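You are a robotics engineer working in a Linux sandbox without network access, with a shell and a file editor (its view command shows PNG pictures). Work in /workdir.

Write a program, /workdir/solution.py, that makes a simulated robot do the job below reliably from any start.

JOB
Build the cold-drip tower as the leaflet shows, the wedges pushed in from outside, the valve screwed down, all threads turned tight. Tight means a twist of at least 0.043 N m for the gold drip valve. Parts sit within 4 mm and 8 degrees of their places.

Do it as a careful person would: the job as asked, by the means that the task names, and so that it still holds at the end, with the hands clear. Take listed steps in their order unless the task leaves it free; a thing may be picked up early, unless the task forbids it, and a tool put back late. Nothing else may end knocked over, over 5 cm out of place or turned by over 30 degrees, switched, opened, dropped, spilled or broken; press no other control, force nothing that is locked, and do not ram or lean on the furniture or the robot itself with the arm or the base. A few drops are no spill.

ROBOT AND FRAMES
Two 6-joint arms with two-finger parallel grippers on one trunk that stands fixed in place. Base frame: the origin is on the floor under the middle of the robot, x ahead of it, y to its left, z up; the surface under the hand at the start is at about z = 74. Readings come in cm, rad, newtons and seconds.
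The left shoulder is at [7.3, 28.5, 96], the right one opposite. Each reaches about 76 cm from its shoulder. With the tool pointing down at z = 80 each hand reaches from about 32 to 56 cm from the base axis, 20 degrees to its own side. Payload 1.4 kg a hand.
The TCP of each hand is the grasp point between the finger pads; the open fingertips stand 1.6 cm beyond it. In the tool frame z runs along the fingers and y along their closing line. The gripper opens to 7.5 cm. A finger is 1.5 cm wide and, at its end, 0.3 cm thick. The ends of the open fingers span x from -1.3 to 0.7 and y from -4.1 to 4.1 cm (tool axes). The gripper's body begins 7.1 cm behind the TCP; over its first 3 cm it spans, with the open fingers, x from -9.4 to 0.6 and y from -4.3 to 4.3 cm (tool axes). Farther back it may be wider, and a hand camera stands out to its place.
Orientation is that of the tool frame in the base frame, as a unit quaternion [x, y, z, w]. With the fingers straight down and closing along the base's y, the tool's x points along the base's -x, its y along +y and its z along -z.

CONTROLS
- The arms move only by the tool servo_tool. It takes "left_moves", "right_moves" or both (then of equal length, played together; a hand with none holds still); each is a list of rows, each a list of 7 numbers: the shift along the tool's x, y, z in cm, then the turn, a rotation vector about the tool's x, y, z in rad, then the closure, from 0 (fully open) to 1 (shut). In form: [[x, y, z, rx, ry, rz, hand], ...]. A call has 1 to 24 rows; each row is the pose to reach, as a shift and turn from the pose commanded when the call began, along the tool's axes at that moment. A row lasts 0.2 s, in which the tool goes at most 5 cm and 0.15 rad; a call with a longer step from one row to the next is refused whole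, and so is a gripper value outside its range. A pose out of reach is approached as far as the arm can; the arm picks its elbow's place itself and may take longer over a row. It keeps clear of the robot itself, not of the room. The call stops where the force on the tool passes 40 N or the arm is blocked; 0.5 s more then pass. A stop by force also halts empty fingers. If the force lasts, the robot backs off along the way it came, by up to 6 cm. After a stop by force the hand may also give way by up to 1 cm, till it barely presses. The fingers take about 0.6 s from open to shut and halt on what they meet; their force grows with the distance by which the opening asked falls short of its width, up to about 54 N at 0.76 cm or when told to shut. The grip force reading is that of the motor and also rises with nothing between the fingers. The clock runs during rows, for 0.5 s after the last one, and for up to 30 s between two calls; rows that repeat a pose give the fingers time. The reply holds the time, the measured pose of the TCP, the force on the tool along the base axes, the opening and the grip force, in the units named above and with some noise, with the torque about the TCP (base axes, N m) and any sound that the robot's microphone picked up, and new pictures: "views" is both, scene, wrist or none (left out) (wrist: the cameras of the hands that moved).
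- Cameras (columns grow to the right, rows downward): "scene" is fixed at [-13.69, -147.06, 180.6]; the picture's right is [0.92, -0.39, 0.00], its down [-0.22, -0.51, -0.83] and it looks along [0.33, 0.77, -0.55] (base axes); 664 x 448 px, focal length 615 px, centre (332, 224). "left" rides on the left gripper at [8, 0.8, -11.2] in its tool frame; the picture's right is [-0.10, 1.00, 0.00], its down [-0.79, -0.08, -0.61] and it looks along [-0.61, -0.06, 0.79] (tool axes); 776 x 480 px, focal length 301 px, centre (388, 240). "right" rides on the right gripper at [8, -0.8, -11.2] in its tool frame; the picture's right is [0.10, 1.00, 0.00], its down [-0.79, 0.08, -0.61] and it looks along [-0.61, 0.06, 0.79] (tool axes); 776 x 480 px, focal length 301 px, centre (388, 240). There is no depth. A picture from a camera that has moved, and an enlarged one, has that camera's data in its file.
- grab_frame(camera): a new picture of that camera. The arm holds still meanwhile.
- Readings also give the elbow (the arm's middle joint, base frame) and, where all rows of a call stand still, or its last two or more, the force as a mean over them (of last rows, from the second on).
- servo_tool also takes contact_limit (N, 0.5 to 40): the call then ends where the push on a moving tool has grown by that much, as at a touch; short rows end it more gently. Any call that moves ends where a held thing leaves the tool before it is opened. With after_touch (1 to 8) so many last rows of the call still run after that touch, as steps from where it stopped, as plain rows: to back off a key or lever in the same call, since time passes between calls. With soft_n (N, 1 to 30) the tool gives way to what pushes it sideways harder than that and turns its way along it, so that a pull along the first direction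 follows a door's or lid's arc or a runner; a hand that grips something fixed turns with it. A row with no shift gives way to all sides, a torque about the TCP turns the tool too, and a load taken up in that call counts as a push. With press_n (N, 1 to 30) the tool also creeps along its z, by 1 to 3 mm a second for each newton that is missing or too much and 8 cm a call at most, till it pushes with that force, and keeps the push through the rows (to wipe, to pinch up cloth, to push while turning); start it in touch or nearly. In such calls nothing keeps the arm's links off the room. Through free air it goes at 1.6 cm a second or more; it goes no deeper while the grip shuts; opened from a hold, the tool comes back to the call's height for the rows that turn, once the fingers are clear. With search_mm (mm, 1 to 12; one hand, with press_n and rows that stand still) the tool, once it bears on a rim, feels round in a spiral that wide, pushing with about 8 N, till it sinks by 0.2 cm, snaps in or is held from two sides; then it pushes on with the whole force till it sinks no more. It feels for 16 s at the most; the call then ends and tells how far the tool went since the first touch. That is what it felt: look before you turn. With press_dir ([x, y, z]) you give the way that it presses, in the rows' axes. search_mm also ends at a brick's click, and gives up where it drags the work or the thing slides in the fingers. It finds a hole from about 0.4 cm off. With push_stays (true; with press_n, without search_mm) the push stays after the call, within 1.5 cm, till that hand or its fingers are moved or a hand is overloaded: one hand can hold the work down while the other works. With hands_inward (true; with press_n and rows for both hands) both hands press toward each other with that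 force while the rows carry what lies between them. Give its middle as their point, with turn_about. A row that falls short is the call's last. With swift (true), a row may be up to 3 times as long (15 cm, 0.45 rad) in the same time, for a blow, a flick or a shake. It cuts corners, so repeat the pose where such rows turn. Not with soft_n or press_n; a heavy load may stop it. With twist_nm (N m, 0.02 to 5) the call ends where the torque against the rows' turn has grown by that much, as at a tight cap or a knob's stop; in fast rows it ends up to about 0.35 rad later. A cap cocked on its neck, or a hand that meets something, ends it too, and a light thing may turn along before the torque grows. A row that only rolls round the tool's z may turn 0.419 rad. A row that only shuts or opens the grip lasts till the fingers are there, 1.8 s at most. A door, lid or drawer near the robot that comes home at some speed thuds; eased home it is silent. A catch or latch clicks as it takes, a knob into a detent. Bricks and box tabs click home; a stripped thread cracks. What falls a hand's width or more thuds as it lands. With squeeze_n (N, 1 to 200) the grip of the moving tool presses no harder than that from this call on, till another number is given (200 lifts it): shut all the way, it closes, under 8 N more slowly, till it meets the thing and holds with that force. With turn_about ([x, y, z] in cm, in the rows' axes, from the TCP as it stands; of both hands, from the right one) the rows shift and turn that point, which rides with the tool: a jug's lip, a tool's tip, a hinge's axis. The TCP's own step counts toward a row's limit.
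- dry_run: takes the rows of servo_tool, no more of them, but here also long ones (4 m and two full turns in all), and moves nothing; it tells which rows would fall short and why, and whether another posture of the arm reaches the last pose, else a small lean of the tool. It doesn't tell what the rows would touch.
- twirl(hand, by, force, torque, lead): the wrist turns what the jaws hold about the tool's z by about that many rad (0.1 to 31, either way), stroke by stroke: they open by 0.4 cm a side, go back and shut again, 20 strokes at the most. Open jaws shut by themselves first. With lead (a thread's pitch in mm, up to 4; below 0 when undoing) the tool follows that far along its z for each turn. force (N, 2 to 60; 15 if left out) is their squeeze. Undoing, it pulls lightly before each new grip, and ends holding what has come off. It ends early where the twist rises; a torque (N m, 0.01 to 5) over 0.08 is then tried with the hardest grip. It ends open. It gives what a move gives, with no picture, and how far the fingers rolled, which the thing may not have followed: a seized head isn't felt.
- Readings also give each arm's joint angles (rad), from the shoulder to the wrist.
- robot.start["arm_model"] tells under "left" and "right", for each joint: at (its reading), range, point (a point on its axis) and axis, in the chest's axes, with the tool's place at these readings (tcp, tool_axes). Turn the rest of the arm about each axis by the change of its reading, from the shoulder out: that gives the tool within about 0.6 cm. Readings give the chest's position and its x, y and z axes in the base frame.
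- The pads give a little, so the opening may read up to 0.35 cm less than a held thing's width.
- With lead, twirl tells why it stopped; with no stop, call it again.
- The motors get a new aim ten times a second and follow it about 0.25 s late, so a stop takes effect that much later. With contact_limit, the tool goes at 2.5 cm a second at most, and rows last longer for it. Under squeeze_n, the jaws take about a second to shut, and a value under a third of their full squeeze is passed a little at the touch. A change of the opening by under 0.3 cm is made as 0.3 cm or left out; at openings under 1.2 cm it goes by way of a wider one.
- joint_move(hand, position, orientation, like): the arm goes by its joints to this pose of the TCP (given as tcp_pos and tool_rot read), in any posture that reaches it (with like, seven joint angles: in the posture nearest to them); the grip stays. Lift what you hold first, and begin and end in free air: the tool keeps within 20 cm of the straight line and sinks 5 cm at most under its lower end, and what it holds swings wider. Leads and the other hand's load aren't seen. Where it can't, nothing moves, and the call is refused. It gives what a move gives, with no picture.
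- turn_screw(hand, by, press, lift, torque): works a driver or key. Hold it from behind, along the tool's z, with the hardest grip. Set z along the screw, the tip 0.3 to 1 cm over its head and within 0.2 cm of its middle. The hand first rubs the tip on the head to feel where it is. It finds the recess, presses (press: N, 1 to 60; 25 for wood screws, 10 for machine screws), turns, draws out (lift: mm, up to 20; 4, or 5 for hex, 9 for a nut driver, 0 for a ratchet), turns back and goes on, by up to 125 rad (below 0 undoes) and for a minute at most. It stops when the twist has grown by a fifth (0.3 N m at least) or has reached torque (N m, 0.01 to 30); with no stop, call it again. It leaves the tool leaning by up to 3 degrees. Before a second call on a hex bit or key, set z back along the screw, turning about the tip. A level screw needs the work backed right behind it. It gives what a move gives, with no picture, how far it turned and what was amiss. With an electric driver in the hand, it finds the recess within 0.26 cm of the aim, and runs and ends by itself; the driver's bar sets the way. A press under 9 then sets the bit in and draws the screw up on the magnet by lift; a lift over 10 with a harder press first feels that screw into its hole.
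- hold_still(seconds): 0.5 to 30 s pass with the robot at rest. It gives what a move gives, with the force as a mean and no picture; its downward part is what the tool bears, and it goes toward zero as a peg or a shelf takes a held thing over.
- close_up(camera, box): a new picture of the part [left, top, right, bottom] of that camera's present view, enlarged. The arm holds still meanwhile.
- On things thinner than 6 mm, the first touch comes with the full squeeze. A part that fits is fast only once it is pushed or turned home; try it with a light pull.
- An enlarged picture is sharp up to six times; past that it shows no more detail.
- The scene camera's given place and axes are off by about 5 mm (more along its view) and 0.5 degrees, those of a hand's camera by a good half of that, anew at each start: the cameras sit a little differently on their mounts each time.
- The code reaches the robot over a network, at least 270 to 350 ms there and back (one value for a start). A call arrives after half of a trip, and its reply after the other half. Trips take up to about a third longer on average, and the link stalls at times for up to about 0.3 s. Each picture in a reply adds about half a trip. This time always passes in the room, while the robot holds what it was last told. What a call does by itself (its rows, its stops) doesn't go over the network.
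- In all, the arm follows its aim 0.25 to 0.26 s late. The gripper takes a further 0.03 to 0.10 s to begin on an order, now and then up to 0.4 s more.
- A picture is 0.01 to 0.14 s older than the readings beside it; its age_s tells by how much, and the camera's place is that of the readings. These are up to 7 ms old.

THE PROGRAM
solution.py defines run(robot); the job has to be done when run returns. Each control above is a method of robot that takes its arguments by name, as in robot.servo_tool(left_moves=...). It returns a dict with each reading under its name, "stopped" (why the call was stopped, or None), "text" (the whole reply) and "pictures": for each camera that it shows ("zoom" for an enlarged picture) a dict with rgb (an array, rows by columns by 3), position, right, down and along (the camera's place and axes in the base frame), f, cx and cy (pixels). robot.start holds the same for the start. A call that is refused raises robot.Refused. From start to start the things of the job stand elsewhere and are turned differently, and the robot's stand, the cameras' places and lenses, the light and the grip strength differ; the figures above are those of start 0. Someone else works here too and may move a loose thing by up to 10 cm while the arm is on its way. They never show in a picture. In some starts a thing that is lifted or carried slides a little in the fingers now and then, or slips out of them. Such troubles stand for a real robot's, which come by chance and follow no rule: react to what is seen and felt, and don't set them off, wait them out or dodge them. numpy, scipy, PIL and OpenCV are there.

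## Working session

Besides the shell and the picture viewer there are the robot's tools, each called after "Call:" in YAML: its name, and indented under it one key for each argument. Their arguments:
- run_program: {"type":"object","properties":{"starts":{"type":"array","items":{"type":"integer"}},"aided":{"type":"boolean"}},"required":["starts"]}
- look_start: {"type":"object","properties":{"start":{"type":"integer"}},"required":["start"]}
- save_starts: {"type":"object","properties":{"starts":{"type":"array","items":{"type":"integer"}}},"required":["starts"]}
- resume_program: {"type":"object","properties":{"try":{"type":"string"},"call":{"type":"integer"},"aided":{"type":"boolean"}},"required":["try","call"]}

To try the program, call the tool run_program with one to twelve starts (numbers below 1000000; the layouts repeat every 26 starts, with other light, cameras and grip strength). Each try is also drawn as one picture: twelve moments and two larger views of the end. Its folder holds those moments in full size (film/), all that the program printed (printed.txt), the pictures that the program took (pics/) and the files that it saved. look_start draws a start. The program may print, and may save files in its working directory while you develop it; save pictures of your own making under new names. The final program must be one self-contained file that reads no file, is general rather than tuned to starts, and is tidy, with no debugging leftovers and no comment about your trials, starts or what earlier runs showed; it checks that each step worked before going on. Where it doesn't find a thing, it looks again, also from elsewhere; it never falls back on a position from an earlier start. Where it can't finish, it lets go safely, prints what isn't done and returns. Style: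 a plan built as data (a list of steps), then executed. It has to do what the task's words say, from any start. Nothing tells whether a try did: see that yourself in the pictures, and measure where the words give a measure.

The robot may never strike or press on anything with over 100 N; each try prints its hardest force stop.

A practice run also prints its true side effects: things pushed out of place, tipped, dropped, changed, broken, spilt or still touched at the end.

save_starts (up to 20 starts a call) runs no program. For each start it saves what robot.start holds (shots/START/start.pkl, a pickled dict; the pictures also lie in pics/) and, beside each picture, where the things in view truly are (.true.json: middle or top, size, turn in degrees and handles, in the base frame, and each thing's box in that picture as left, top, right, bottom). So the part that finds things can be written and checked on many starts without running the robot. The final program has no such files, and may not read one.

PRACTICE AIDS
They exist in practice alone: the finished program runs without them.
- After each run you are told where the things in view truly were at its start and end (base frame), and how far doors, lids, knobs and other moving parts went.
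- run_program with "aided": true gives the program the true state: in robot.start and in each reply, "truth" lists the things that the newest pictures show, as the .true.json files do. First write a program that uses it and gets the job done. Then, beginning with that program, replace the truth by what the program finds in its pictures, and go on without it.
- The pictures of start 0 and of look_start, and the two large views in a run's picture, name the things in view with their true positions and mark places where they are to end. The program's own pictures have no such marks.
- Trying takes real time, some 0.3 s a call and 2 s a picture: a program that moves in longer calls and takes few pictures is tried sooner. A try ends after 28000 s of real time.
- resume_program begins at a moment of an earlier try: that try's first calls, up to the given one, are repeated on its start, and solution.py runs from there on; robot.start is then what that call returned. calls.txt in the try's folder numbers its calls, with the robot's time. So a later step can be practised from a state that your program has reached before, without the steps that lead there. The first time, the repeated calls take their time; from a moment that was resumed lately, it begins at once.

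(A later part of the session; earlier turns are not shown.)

```bash
cd /workdir && grep -v "SNAP" runs/034_start11/log.txt | sed -n 2,60p | cut -c1-170 | awk '/searched/{n++; if(n%3) next} {print}' | head -48; cat src/72_dragging.py
```

```text
  76   65.9   searched right [ 22. -47. 106.] missing ['upright', 'lid', 'wedge'] unsure [('upright', [57.0, 31.0]), ('lid', [80.0, -28.0]), ('wedge', [54.0, -34.0]), ('w
  97   96.0   searched left [ 29.  21. 103.] missing [] unsure []
  98   97.9 STEP draw in what is out of reach
  98   97.9 DRAG lid right [ 79.93 -28.45  74.87] tool z [ 0.87  0.   -0.5 ] shift [-9.66 -2.59  0.  ]
 106  111.1   steer r tool z5.60 [-0.1  1.8 -1.1] [ 1  4 -1] x0.4 F [-12.2, 0.1, 4.3] w 0.0 :lon98 l:sta89 l:bas89 l:dis98 l:wed90 l:sho95 l:wed88 r:lid83 r:lid84
 108  114.4   steer r tool z4.04 [1.3 2.  0.5] [1 5 4] x0.8 F [-14.4, 0.3, 5.2] w 0.0  r:lid83
 110  117.6   steer r tool z2.87 [ 0.5 -0.8  1.2] [1 1 6] x0.8 F [-17.0, 0.3, 5.7] w 0.0  r:lid76
 118  137.6 TROUBLE the lid is not where it was
 131  148.8 DRAG lid right [ 79.8  -28.88  74.88] tool z [ 0.87  0.   -0.5 ] shift [-9.66 -2.59  0.  ]
 139  165.1   steer r tool z5.45 [0.  0.  0.4] [ 0 -5 -1] x0.2 F [-9.0, -1.1, 3.4] w 0.0 lon93 s:res84 s:upr90 s:upr89 s:sta100 s:rac93 s:lid95 r:lid86 r:lid83
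 141  168.4   steer r tool z3.90 [ 0.6 -0.8  1.9] [ 4 -3  0] x0.8 F [-15.3, -0.1, 5.4] w 0.0  r:lid82
 143  171.6   steer r tool z2.86 [-0.  -3.7  1.3] [ -4  -1 -10] x2.3 F [-17.4, 0.0, 5.3] w 0.0  r:lid76
 145  174.6   steer r tool z2.86 [-0.6 -2.   1.3] [ 2 -3  1] x1.2 F [-13.3, 0.0, 3.4] w 0.0  r:lid83
 147  177.5   steer r tool z3.13 [-1.5 -2.9 -1.4] [ -5   1 -10] x1.8 F [-10.3, 1.6, 2.9] w 0.0  r:lid81
 149  180.4   steer r tool z2.87 [-0.4 -1.2  1.2] [  0 -14  -1] x0.8 F [-15.5, 1.6, 4.6] w 0.0  r:lid80
 158  202.7 TROUBLE the lid is not where it was
 169  213.9   searched right [ 44. -22.  92.] missing ['lid'] unsure [('lid', [79.0, -29.0])]
 171  213.9 DRAG lid right [ 79.02 -28.84  74.88] tool z [ 0.87  0.   -0.5 ] shift [-9.66 -2.59  0.  ]
 179  231.8   steer r tool z5.45 [0.4 0.8 0.4] [ 0 -6  2] x0.2 F [-12.1, -0.5, 3.9] w 0.0 :res90 s:upr92 s:upr86 s:sta99 s:rac93 s:lid95 r:wed82 r:lid87 r:lid84
 181  235.2   steer r tool z4.00 [0.3 0.3 0.9] [2 1 2] x0.4 F [-13.0, -1.0, 4.1] w 0.0  r:lid85
 183  238.4   steer r tool z2.85 [ 0.8 -0.1  1.4] [ 0 -5 -2] x0.9 F [-16.9, -0.1, 5.5] w 0.0  r:lid84
 193  263.2 TROUBLE the lid is not where it was
 213  269.1   searched scene [ 22. -15. 188.] missing ['lid'] unsure [('lid', [74.0, -28.0])]
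 214  281.0 STEP choose the site
 215  312.4 STEP set the base
 215  312.4 PICK wedge right cost 1.08 tilt 30 [30.54 -7.16 74.88]
 225  336.3   steer r tool z7.00 [-0.7  0.5 -2.6] [ 0  3 -6] x0.5 F [1.7, -0.7, 2.2] w 3.12 :upr89 s:upr86 s:sta91 s:rac93 r:sho94 r:res97 r:lon83 r:wed76 r:wed77
 227  339.9   steer r tool z4.49 [-1.6 -0.5 -1.7] [-3  8 -4] x0.7 F [1.4, -1.5, 2.9] w 3.12  r:wed86
 229  343.0   steer r tool z2.48 [-1.1 -0.1 -0.7] [-2  6 -2] x0.7 F [1.2, -0.3, 3.6] w 3.12  r:wed89
 232  348.7   held [ 0.17 -0.19  0.69  0.54 -4.5   0.27] w 1.5
 232  348.7 PLACE the table
 238  356.6   cams [[25.0, -55.0, 85.0]]
 240  361.2   steer r wedge z2.02 [-0.5  0.8 -0.2] [ -2  -3 -14] x0.3 F [-3.5, 3.6, 2.6] w 1.5 :sho93 r:res87 r:lon87 r:sta96 r:dis93 r:bas85 r:rac87 r:wed79 r:wed72
 242  364.1   steer r wedge z0.78 [-0.7  1.  -0.8] [ 0  0 -4] x0.4 F [0.1, -0.6, 2.6] w 1.5  r:wed73
 244  367.0   DROP wedge True gate 0.3 out 0.11 [1.  0.1]  r:wed72
 247  371.9   check [ 1.1 -0.2 -0.4  1.6 -9.1 -8.1]  r:wed85
 247  371.9 PICK base left cost 0.57 tilt 38 [61.16 -2.27 75.  ]
 257  385.4   steer l tool z6.34 [ 2.3 -1.8 -0.4] [-4  2  0] x0.5 F [-10.1, 4.4, 1.2] w 3.43  l:upr89 l:rac94 l:lon100 l:lid50 l:upr- l:bas96 l:bas97
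 259  388.8   steer l tool z4.05 [ 1.3 -0.   0.4] [-2  1 -3] x0.5 F [-11.1, 4.9, 1.8] w 3.43  l:bas94
 261  392.1   steer l tool z2.39 [ 0.5 -0.8 -0.4] [ 3 -1 -5] x0.5 F [-12.5, 6.4, 2.1] w 3.43  l:bas86
 266  402.2   held [ 0.6  -0.01  0.71  0.31 -2.75  5.66] w 2.64
 266  402.2 PLACE the table
 274  409.2   cams [[30.0, 10.0, 83.0]]
 276  415.2   steer l base z1.98 [ 1.1 -1.1  0.2] [-5 -5 -3] x0.4 F [-3.9, 5.0, 0.3] w 2.64 :res100 l:sta81 l:rac97 l:dis- l:bas57 l:wed68 l:wed83 l:bas95 l:bas96
 278  418.2   steer l base z0.78 [ 0.   0.2 -0.8] [-1  2  4] x0.4 F [-0.2, -0.3, 1.8] w 2.64  l:bas95
 280  421.1   DROP base True gate 0.3 out 0.08 [ 1.4 -1.2]  l:bas89
 283  426.3   check [ 0.2  0.5 -2.1  4.3  2.3  3.3]  l:bas98
 284  428.2 STEP first upright


# ---------------------------------------------------------------- drawing in what cannot be taken

OUT_OF_REACH, DRAG_PUSH = 10.0, 4.0
TIP = both_fingers([(0.65, 0.276, 1.6), (-0.42, 0.276, 1.6)], 0.0)
TOUCH_POINTS = {'wedge': [(0.9, 0, 0.7)], 'collar': [(0, 0, 1.9)], 'spreader': [(0, 0, 2.0)], 'dish': [(0, 0, 1.5)],
                'lid': [(0, 0, 1.75)] + [turn(Z * angle * DEG) @ (1.7, 0, 1.75) for angle in range(0, 360, 45)]}


def least_taking_cost(world, thing, where, things):
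    return min(taking_costs(arm, thing, where, things).min() for arm in world.arms)


def touches(points):
    """Tool poses that bring the end of the shut fingers down on one of some points."""
    angles = itertools.product(range(0, 360, 15), (0, 15, 30, 40, 50, 55, 60), range(0, 360, 45))
    axes = np.array([tool_axes(heading * DEG, tilt * DEG) @ turn(Z * roll * DEG) for heading, tilt, roll in angles])
    corners = TIP @ axes.swapaxes(1, 2)
    ends = np.column_stack([corners[..., :2].mean(1), corners[..., 2].min(1)])
    return np.array([pose(point - end, rotation) for point in points for end, rotation in zip(ends, axes)])


def free_shifts(world, thing):
    """Straight ways along the table that are free for a thing."""
    things, start = obstacles(world, thing), thing.pose
    least = min(room_at(thing.shape, start, things) - 0.1, 1.0)
    for angle in np.arange(24) * 15 * DEG:
        for distance in np.arange(1, 11):
            shift = distance * turn(Z * angle) @ X
            if room_at(thing.shape, shifted(start, shift), things) < least or not world.within(thing.corners + shift, 1.0):
                break
            if distance in (4, 7, 10):
                yield shift


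def plan_drag(world, thing):
    """The strain, the arm, the tool's pose and the shift of the best way to drag a thing to where it can be taken."""
    things, options = obstacles(world, thing), [(np.inf,) * 5]
    tools = touches(carry(thing.pose, np.array(TOUCH_POINTS[thing.kind])) + 0.2 * Z)
    shifts = [(least_taking_cost(world, thing, shifted(thing.pose, 0.7 * shift), {}) + np.linalg.norm(shift) / 10
               + least_taking_cost(world, thing, shifted(thing.pose, shift), things), shift) for shift in free_shifts(world, thing)]
    for (cost, shift), arm in itertools.product(sorted(shifts, key=lambda option: option[0])[:5], world.arms):
        joints = arm.solve(np.stack([tools, backed(tools, STANDOFF), pose(shift / 2) @ tools, pose(shift) @ tools], 1))
        margin = arm.margin(joints).min(1)
        usable = np.flatnonzero(margin > 0.02)
        if len(usable) and cost < 4 * TOO_COSTLY:
            room = Space(arm, things, 0.0).clearance(joints[usable], 2.5, wary=True).reshape(len(usable), -1).min(1)
            room[Space(arm, {thing: thing.pose}, 0.0).clearance(joints[usable, 0]) < 0.1] = -1
            strains = strain_of(arm, tools[usable], room, margin[usable]) + np.abs(tools[usable, 2, 2] + 0.85) / 2
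            options.append((cost + strains.min(), strains.min(), arm, tools[usable[strains.argmin()]], shift))
    return min(options, key=lambda option: option[0])[1:]


def drag(thing, arm, tool, shift):
    """Presses the shut fingers' end on a thing and pulls it along the table."""
    reach_for(arm, thing, Grasp(inverse(thing.pose) @ tool, 0.0, 0.0), 0.0)
    start = arm.pose
    try:
        arm.bear_down(DRAG_PUSH)
        arm.glide(shifted(arm.pose, shift), 2.0, free=False)
    finally:
        arm.bear_down(0.0)
    thing.local = shifted(thing.local, difference(arm.pose, start)[:3] * (1, 1, 0))
    thing.loosen(resting_doubt(thing.kind, thing.pose, 1.2, 0.5))
    arm.glide(shifted(arm.pose, 2.5 * Z), 3.0, free=False)
    back_away(arm, least=7)
    arm.grip(FULL_OPENING)
    sight(arm.world, arm.camera, thing)


def draw_in(world, thing, things, most_strain=1.5 * TOO_COSTLY):
    """Drags a low part until a hand can take it from among some things; tells whether it was dragged."""
    drags = 0
    while drags < 3 and thing.kind in TOUCH_POINTS and least_taking_cost(world, thing, thing.pose, things) > OUT_OF_REACH:
        strain, *way = plan_drag(world, thing)
        if strain > most_strain:
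            break
        drag(thing, *way)
        drags += 1
    return drags > 0
```

```bash
cd /workdir && ls && wc -l src/*.py && cat src/72_dragging.py
```

```text
__pycache__
build.sh
dev.py
exp
pics
runs
shots
solution.py
src
start0
tmp
   112 src/10_geometry.py
    54 src/15_kinematics.py
   211 src/20_shapes.py
   213 src/30_vision.py
   130 src/35_finding.py
   107 src/40_belief.py
   288 src/45_arm.py
   140 src/50_planning.py
   168 src/52_grasps.py
   299 src/55_world.py
   107 src/60_hands.py
   380 src/65_handling.py
    88 src/70_site.py
    81 src/72_dragging.py
   136 src/75_jobs.py
    77 src/80_fasteners.py
    64 src/90_plan.py
  2655 total


# ---------------------------------------------------------------- drawing in what cannot be taken

OUT_OF_REACH, DRAG_PUSH = 10.0, 4.0
TIP = both_fingers([(0.65, 0.276, 1.6), (-0.42, 0.276, 1.6)], 0.0)
TOUCH_POINTS = {'wedge': [(0.9, 0, 0.7)], 'collar': [(0, 0, 1.9)], 'spreader': [(0, 0, 2.0)], 'dish': [(0, 0, 1.5)],
                'lid': [(0, 0, 1.75)] + [turn(Z * angle * DEG) @ (1.7, 0, 1.75) for angle in range(0, 360, 45)]}


def least_taking_cost(world, thing, where, things):
    return min(taking_costs(arm, thing, where, things).min() for arm in world.arms)


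def touches(points):
    """Tool poses that bring the end of the shut fingers down on one of some points."""
    angles = itertools.product(range(0, 360, 15), (0, 15, 30, 40, 50, 55, 60), range(0, 360, 45))
    axes = np.array([tool_axes(heading * DEG, tilt * DEG) @ turn(Z * roll * DEG) for heading, tilt, roll in angles])
    corners = TIP @ axes.swapaxes(1, 2)
    ends = np.column_stack([corners[..., :2].mean(1), corners[..., 2].min(1)])
    return np.array([pose(point - end, rotation) for point in points for end, rotation in zip(ends, axes)])


def free_shifts(world, thing):
    """Straight ways along the table that are free for a thing."""
    things, start = obstacles(world, thing), thing.pose
    least = min(room_at(thing.shape, start, things) - 0.1, 1.0)
    for angle in np.arange(24) * 15 * DEG:
        for distance in np.arange(1, 11):
            shift = distance * turn(Z * angle) @ X
            if room_at(thing.shape, shifted(start, shift), things) < least or not world.within(thing.corners + shift, 1.0):
                break
            if distance in (4, 7, 10):
                yield shift


def plan_drag(world, thing):
    """The strain, the arm, the tool's pose and the shift of the best way to drag a thing to where it can be taken."""
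    things, options = obstacles(world, thing), [(np.inf,) * 5]
    tools = touches(carry(thing.pose, np.array(TOUCH_POINTS[thing.kind])) + 0.2 * Z)
    shifts = [(least_taking_cost(world, thing, shifted(thing.pose, 0.7 * shift), {}) + np.linalg.norm(shift) / 10
               + least_taking_cost(world, thing, shifted(thing.pose, shift), things), shift) for shift in free_shifts(world, thing)]
    for (cost, shift), arm in itertools.product(sorted(shifts, key=lambda option: option[0])[:5], world.arms):
        joints = arm.solve(np.stack([tools, backed(tools, STANDOFF), pose(shift / 2) @ tools, pose(shift) @ tools], 1))
        margin = arm.margin(joints).min(1)
        usable = np.flatnonzero(margin > 0.02)
        if len(usable) and cost < 4 * TOO_COSTLY:
            room = Space(arm, things, 0.0).clearance(joints[usable], 2.5, wary=True).reshape(len(usable), -1).min(1)
            room[Space(arm, {thing: thing.pose}, 0.0).clearance(joints[usable, 0]) < 0.1] = -1
            strains = strain_of(arm, tools[usable], room, margin[usable]) + np.abs(tools[usable, 2, 2] + 0.85) / 2
            options.append((cost + strains.min(), strains.min(), arm, tools[usable[strains.argmin()]], shift))
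    return min(options, key=lambda option: option[0])[1:]


def drag(thing, arm, tool, shift):
    """Presses the shut fingers' end on a thing and pulls it along the table."""
    reach_for(arm, thing, Grasp(inverse(thing.pose) @ tool, 0.0, 0.0), 0.0)
    start = arm.pose
    try:
        arm.bear_down(DRAG_PUSH)
        arm.glide(shifted(arm.pose, shift), 2.0, free=False)
    finally:
        arm.bear_down(0.0)
    thing.local = shifted(thing.local, difference(arm.pose, start)[:3] * (1, 1, 0))
    thing.loosen(resting_doubt(thing.kind, thing.pose, 1.2, 0.5))
    arm.glide(shifted(arm.pose, 2.5 * Z), 3.0, free=False)
    back_away(arm, least=7)
    arm.grip(FULL_OPENING)
    sight(arm.world, arm.camera, thing)


def draw_in(world, thing, things, most_strain=1.5 * TOO_COSTLY):
    """Drags a low part until a hand can take it from among some things; tells whether it was dragged."""
    drags = 0
    while drags < 3 and thing.kind in TOUCH_POINTS and least_taking_cost(world, thing, thing.pose, things) > OUT_OF_REACH:
        strain, *way = plan_drag(world, thing)
        if strain > most_strain:
            break
        drag(thing, *way)
        drags += 1
    return drags > 0
```

```bash
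cd /workdir && cat src/45_arm.py
```

```text
# ---------------------------------------------------------------- an arm

FULL_OPENING = 7.5
WEIGHTS = {'base': 2.6, 'upright': 0.65, 'carafe': 0.6, 'short shelf': 0.5, 'long shelf': 0.55, 'brewing glass': 0.45, 'blue glass': 0.5}
FINGER_BACK = np.array([(0.65, 0.276, 1.6), (0.65, 0.759, -1.125), (0.65, 2.3, -4.8), (0.65, 2.3, -7.0)])
FINGER_PAD = np.array([(0.65, 0, 1.6), (-0.42, 0, 1.6), (-1.44, 0, 0.58), (-4.54, 0, -4.35)])


def both_fingers(points, opening):
    """Points of the finger on the tool's +y side, given from its pad, and their twins on the other."""
    points = np.array(points, float)
    points[..., 1] += opening / 2
    twins = points.copy()
    twins[..., 1] *= -1
    return np.concatenate([points, twins])


def balls(radius, xs, ys, zs):
    return [(x, y, z, radius) for x in xs for y in ys for z in zs]


def finger_balls():
    """Balls that fill a finger; those of the tip, which is steered by sight, may come closer to things."""
    result = []
    for z in (1.38, 0.7, 0.0, -0.8, -1.7, -2.7, -3.9, -5.9):
        radius = max(np.interp(-z, -FINGER_BACK[:, 2], FINGER_BACK[:, 1]) / 2, 0.22)
        far = np.interp(-z, (-1.6, -0.6, 3.8, 5.1), (-0.45, -1.5, -5.5, -9.9))
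        spared = np.interp(z, (-1.5, 0.7), (0, 0.4))
        result += balls(radius - spared, np.linspace(far + radius, 0.65 - radius, 2 + int(-far / (1 + radius))), [radius], [z])
    return np.array(result + balls(1.5, np.linspace(-8.4, -2.4, 4), [1.5], [-5.9]))


FINGER_BALLS = finger_balls()
PALM_BALLS = np.array(balls(1.2, np.linspace(-8.5, -0.5, 5), np.linspace(-3.6, 3.6, 5), [-7.4])
                      + balls(3.1, [-4.4], [0], np.linspace(-10.5, -18.5, 5)) + balls(1.5, [-8.3], [0], [-9.5])
                      + balls(0.7, np.linspace(-1, 6.5, 8), [0], [-12.3])
                      + balls(2.0, [8.4], [0], [-12.0]))
LINK_BALLS = {1: np.array(balls(4.2, [0], [0], np.linspace(0, 26.4, 6))),
              2: np.array(balls(3.8, np.linspace(4, 24.5, 6), [0], [6.0])),
              3: np.array(balls(3.6, [0], [0], [-3.0]) + balls(2.2, [4.8], [0], [-3.4]) + balls(2.0, [5.2, 8.1], [-1.2, 1.2], [-8.6, -6.1]))}


class Tool(Node):
    """The tool's frame.  The true joint angles differ from the read ones by an offset, by sag under the hand's weight,
    by play on the side the motor pulls to, and by a slack and a drift that fade over small and over large moves."""
    MEANS = np.array([[0] * 6, [0, 0, 0, 1e-3, 0, 0], [2.7e-3, 1e-3, 1e-3, 1e-3, 2.5e-3, 2.5e-3], [0] * 6, [0] * 6], float)
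    DEVIATIONS = np.array([[0.02, 0.03, 0.03, 0.06, 0.04, 0.06], [1e-6, 3e-4, 3e-4, 8e-4, 1e-3, 1e-3], [1e-3] * 6,
                           [1.5e-3, 1.5e-3, 1.5e-3, 2.5e-3, 2.5e-3, 2.5e-3], [1.5e-3] * 6])

    def __init__(self, belief, shoulder, reading):
        super().__init__(belief, shoulder, None, np.diag(self.DEVIATIONS.ravel() ** 2))
        self.errors, self.reading = self.MEANS.copy(), reading
        self.read(reading, np.zeros(6))

    @staticmethod
    def levers(joints, point=(-3.5, 0, -9.0)):
        """The lever about each joint of a weight at a point of the tool (the hand's own if left out), for rows of joint angles."""
        frames = chain(joints)
        arms = (frames[:, 6] @ (*point, 1))[:, None, :3] - frames[:, :6, :3, 3]
        return -cross(frames[:, range(6), :3, AXES].swapaxes(0, 1), arms)[..., 2]

    def read(self, reading, lag):
        moves = np.abs(reading - self.reading)
        kept = np.exp([-moves / 0.03 - 0.003, np.full(6, -moves.sum() / 1.5)])
        fading = slice(self.part.stop - 12, self.part.stop)
        slope = np.eye(len(self.belief.covariance))[fading] * kept.reshape(12, 1)
        self.belief.replace(fading, slope, np.diag(((1 - kept ** 2) * self.DEVIATIONS[3:] ** 2).ravel()))
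        self.errors[3:] *= kept
        self.reading, self.side = reading, np.tanh(lag / 0.004)
        self.causes = np.array([np.ones(6), self.levers(reading)[0], -self.side, np.ones(6), np.ones(6)])
        self.correct(np.zeros(30))

    def unsettle(self, angle):
        """Allows for more drift in the joints than usual."""
        drift = slice(self.part.stop - 6, self.part.stop)
        self.belief.covariance[drift, drift] += angle ** 2 * np.eye(6)

    def correct(self, step):
        self.errors += step.reshape(5, 6)
        self.joints = self.reading + (self.errors * self.causes).sum(0)
        self.frames = chain(self.joints)[0]
        self.local = self.frames[6]

    def own_slope(self, point):
        return np.tile(jacobian(self.outer @ self.frames, point), 5) * self.causes.ravel()

    def readings_for(self, joints):
        """What the motors will read at these true joint angles, play aside."""
        return joints - self.errors[0] - self.errors[1] * self.levers(joints) - self.errors[4]


class Arm:
    """One arm with its hand and camera.  It is steered by joint angles, with friction made up for."""
    ROW_TIME, MOST_ROWS = 0.2, 24
    SCATTER = 0.002
    DRAG = np.array([(-6, -3, -9, -11.5, -12.5, -12), (6, -4, 3, 11.5, 12.5, 12)]) * 1e-3
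    DRAG_PER_LEVER = np.array([0, 0.55, 0.35, 0.4, 0.5, 0]) * 1e-3
    STIFFNESS = np.array([8000, 8000, 8000, 1000, 1000, 1000])

    def __init__(self, world, side, start):
        self.world, self.side = world, side
        self.outward = 1 if side == 'left' else -1
        belief, reading = world.belief, read_joints(start, side)
        shoulder = Node(belief, None, pose((6, 30 * self.outward, 96)), np.diag(np.array([1.5, 0.6, 0.5, 0.01, 0.02, 0.005]) ** 2))
        self.nominal_shoulder = shoulder.pose
        self.tool = Tool(belief, shoulder, reading)
        self.nominal_mount = inverse(shoulder.pose @ chain(reading)[0, 6]) @ camera_pose(start['pictures'][side])
        self.camera = Camera(side, start['pictures'][side], belief, self.tool, self.nominal_mount, doubt(0.35, 0.004))
        self.aim, self.opening, self.closure = reading, start[side + '_width'], 0.0
        self.drag, self.snags = self.DRAG.copy(), []
        self.held, self.hold, self.push, self.twist = None, None, 0.0, 0.0

    @property
    def pose(self):
        return self.tool.pose

    @property
    def joints(self):
        return self.tool.joints

    def friction(self, reading):
        """How far each joint trails its aim on the way down and on the way up, with what the hand holds or pushes down."""
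        band = self.drag + np.outer((-1, 1), self.DRAG_PER_LEVER * np.abs(Tool.levers(reading)[0]))
        if self.held:
            band -= WEIGHTS.get(self.held.kind, 0.2) * Tool.levers(reading, carry(self.held.local, self.held.shape.middle)) / self.STIFFNESS
        return band + self.push * Tool.levers(reading, PAD) / self.STIFFNESS

    def resting_aim(self):
        """An aim at which the joints stay where they are."""
        band = self.friction(self.tool.reading)
        return self.tool.reading + np.clip(self.aim - self.tool.reading, *(0.65 * band + 0.35 * band.mean(0)))

    def read(self, reply):
        reading = read_joints(reply, self.side)
        self.tool.read(reading, self.aim - reading)
        self.opening, self.twist = reply[self.side + '_width'], reply[self.side + '_torque'][2]

    def read_picture(self, picture):
        """The camera's place in a picture tells the present readings."""
        reading = joints_for(inverse(self.nominal_shoulder) @ camera_pose(picture) @ inverse(self.nominal_mount))
        self.tool.read(reading, self.aim - reading)

    def solve(self, tools):
        """True joint angles for tool poses in the room."""
        return joints_for(inverse(self.tool.outer) @ tools)

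    def margin(self, joints):
        """How far rows of joint angles stay from the joints' limits and from a stretched elbow."""
        readings = self.tool.readings_for(np.nan_to_num(joints).reshape(-1, 6)).reshape(joints.shape)
        margin = np.minimum(np.minimum(readings - LOWEST, HIGHEST - readings).min(-1), (joints[..., 2] + 1.1) / 2)
        return np.nan_to_num(margin, nan=-1.0)

    def balls(self, joints, opening=None, load=None):
        """Centres, for each row of joint angles, and radii of balls that cover the load, the hand and the links."""
        frames = self.tool.outer @ chain(joints)
        hand = np.vstack([both_fingers(FINGER_BALLS, self.opening if opening is None else opening), PALM_BALLS])
        if load is not None:
            hand = np.vstack([np.pad(load, ((0, 0), (0, 1))), hand])
        groups = {6: hand, **LINK_BALLS}
        centres = [group[:, :3] @ frames[:, i, :3, :3].swapaxes(1, 2) + frames[:, i, None, :3, 3] for i, group in groups.items()]
        return np.hstack(centres), np.concatenate([group[:, 3] for group in groups.values()])

    def resync(self):
        """Makes the commanded pose the read one."""
        self.aim = self.tool.reading
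        here = self.nominal_shoulder @ chain(self.aim)[0, 6]
        try:
            self.world.call('joint_move', hand=self.side, position=here[:3, 3].tolist(),
                            orientation=Rotation.from_matrix(here[:3, :3]).as_quat().tolist())
        except self.world.robot.Refused:
            pass

    def send(self, aims, **options):
        """Commands rows of motor angles."""
        aims = np.vstack([self.aim, np.clip(aims, LOWEST + 0.004, HIGHEST - 0.004)])
        counts = np.ceil(row_lengths(aims, 4.8, 0.145) + 1e-9).astype(int)
        aims = np.vstack([np.linspace(a, b, n + 1)[1:] for a, b, n in zip(aims, aims[1:], counts)])
        for batch in np.array_split(aims, int(np.ceil(len(aims) / self.MOST_ROWS))):
            moves = inverse(chain(self.aim)[0, 6]) @ chain(batch)[:, 6]
            rows = [[*move[:3, 3].tolist(), *turn_of(move[:3, :3]).tolist(), self.closure] for move in moves]
            self.aim = batch[-1]
            reply = self.world.call('servo_tool', **{self.side + '_moves': rows}, **options)
            lag = self.aim - self.tool.reading
            strain = np.abs(lag - np.clip(lag, *self.friction(self.tool.reading))).max()
            if reply['stopped'] or strain > 0.055:
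                self.resync()
            if reply['stopped'] or strain > 0.18:
                raise Trouble(f"the {self.side} arm was stopped: {reply['stopped'] or 'it was held back'}")
            if self.has_lost_hold():
                raise Trouble(f'the {self.held.kind} has left the fingers')

    def has_lost_hold(self):
        return self.held is not None and self.opening < self.hold.width * 0.7 - 0.2

    def follow(self, path, free=True):
        """Moves through rows of true joint angles; in free air it learns the joints' friction from the move."""
        if np.isnan(path).any():
            raise Trouble(f'the {self.side} arm cannot reach there')
        tool, before = self.tool, self.tool.reading
        readings = tool.readings_for(np.vstack([tool.joints, path]))
        readings = readings[1:] - readings[0] + before
        aims, turning_point, way, resting = [], before, np.zeros(6), self.resting_aim()
        for row, (reading, ahead) in enumerate(zip([before, *readings], [readings[min(3, len(path) - 1)], *readings])):
            moved = ahead - turning_point
            going = (np.abs(moved) > 0.001) | (moved * way > 0)
            way, turning_point = np.where(going, np.sign(moved), way), np.where(going, reading, turning_point)
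            friction = self.friction(reading)
            pull = tool.errors[2] * (way - tool.side) + np.where(way > 0, friction[1], friction[0])
            aims.append(np.where(way == 0, resting, reading + pull + (friction.mean(0) - pull) * max(0.45 - 0.15 * row, 0)))
        self.send(aims + aims[-1:] * 2)
        if free:
            stuck = (tool.reading - before) * way < 0.001 + tool.errors[2] * (1 - way * tool.side)
            surprise = np.clip(self.aim - tool.reading + stuck * way * 0.003 - friction, -0.012, 0.012)
            self.drag = np.clip(self.drag + 0.3 * surprise * [way < 0, way > 0], self.DRAG - 0.012, self.DRAG + 0.012)

    def swing_to(self, joints):
        """Moves along a straight line in joint space, easing in and out."""
        length = row_lengths(np.linspace(self.joints, joints, 9), 3.6, 0.11).max() * 8
        for goal in np.linspace(self.joints, joints, int(length / 17) + 2)[1:]:
            self.follow(self.joints + eased(length / (int(length / 17) + 1)) * (goal - self.joints), free=False)

    def line(self, start, goal, shares):
        """Joint angles at these shares of the straight way between two tool poses."""
        step = difference(goal, start)
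        return self.solve(np.array([nudged(start, step * share) for share in np.ravel(shares)]))

    def glide(self, goal, speed=4.0, free=True):
        """Moves the tool along a straight line, in pieces of which each makes up for the error of the last."""
        start, step = self.pose, difference(goal, self.pose)
        length = max(np.linalg.norm(step[:3]), 25 * np.linalg.norm(step[3:]))
        if self.margin(self.line(start, goal, np.linspace(0.1, 1, 10))).min() < -0.12:
            raise Trouble(f'the {self.side} arm cannot reach there')
        pieces = int(length / 7) + 1
        for share in np.arange(1, pieces + 1) / pieces:
            self.follow(self.line(self.pose, nudged(start, step * share), eased(length / pieces / speed / self.ROW_TIME)), free)

    def circle(self, centre, angle, rise=0.0, free=True):
        """Swings the tool about the upright through a point, as far as the arm can; tells by what angle."""
        start, shares = self.pose, eased(abs(angle) / 0.125).ravel()
        path = self.solve(np.array([shifted(about(centre, Z * angle * share) @ start, rise * min(4 * share, 1) * Z) for share in shares]))
        count = max(np.cumprod(self.margin(path) > 0.01).sum(), 1)
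        self.follow(path[:count], free)
        return angle * shares[count - 1]

    def bear_down(self, force):
        """From now on the hand pushes down with this force on what it grips."""
        self.push = force
        self.send(np.linspace(self.aim, self.resting_aim(), 5)[1:])

    def jog(self, step, free=True):
        """Turns the joints by small angles."""
        count = 4 + int(np.abs(step).max() / 0.015)
        self.follow(self.joints + np.arange(1, count + 1)[:, None] / count * step, free)

    def trim(self, error, point, weights, free=True):
        """Makes a small nudge about a point with those joints whose scatter harms it least, as the weights judge an error."""
        slope, error = weights @ jacobian(self.tool.outer @ self.tool.frames, point), weights @ error
        room = self.tool.reading - np.array([LOWEST, HIGHEST]) + (self.friction(self.tool.reading) - [[0.004], [-0.004]])
        slopes = slope * SUBSETS[:, None]
        steps = np.linalg.solve(slopes.swapaxes(1, 2) @ slopes + 50 * np.eye(6), slopes.swapaxes(1, 2) @ error[:, None])[..., 0]
        steps = np.clip(np.sign(steps) * np.maximum(np.abs(steps), 0.0025) * SUBSETS, np.minimum(-room[0], 0), np.maximum(-room[1], 0))
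        costs = ((steps @ slope.T - error) ** 2).sum(1) + (slopes ** 2).sum((1, 2)) * self.SCATTER ** 2
        self.jog(steps[costs.argmin()], free)

    def grip(self, opening, squeeze=None):
        """Sets the fingers' opening; with a squeeze, they shut until they hold with that force."""
        self.closure = 1.0 if squeeze else float(np.clip(1 - opening / FULL_OPENING, 0, 1))
        self.send([self.resting_aim()] * (7 if squeeze else 4), **({'squeeze_n': squeeze} if squeeze else {}))


SUBSETS = np.array(list(itertools.product((0, 1), repeat=6)))[1:]


def row_lengths(joints, shift, angle):
    """The steps between rows of joint angles, as multiples of an allowed shift or turn of the tool."""
    tools = chain(joints)[:, 6]
    shifts = np.linalg.norm(np.diff(tools[:, :3, 3], axis=0), axis=1)
    cosines = ((tools[1:, :3, :3] * tools[:-1, :3, :3]).sum((1, 2)) - 1) / 2
    return np.maximum(shifts / shift, np.arccos(np.clip(cosines, -1, 1)) / angle)


def eased(rows):
    """Shares of a way that takes about that many rows at full speed, as a column."""
    count = int(np.ceil(rows)) + 2
    speeds = np.minimum(np.minimum(np.arange(1, count + 1), np.arange(count, 0, -1)), 3)
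    return (np.cumsum(speeds) / speeds.sum())[:, None]
```

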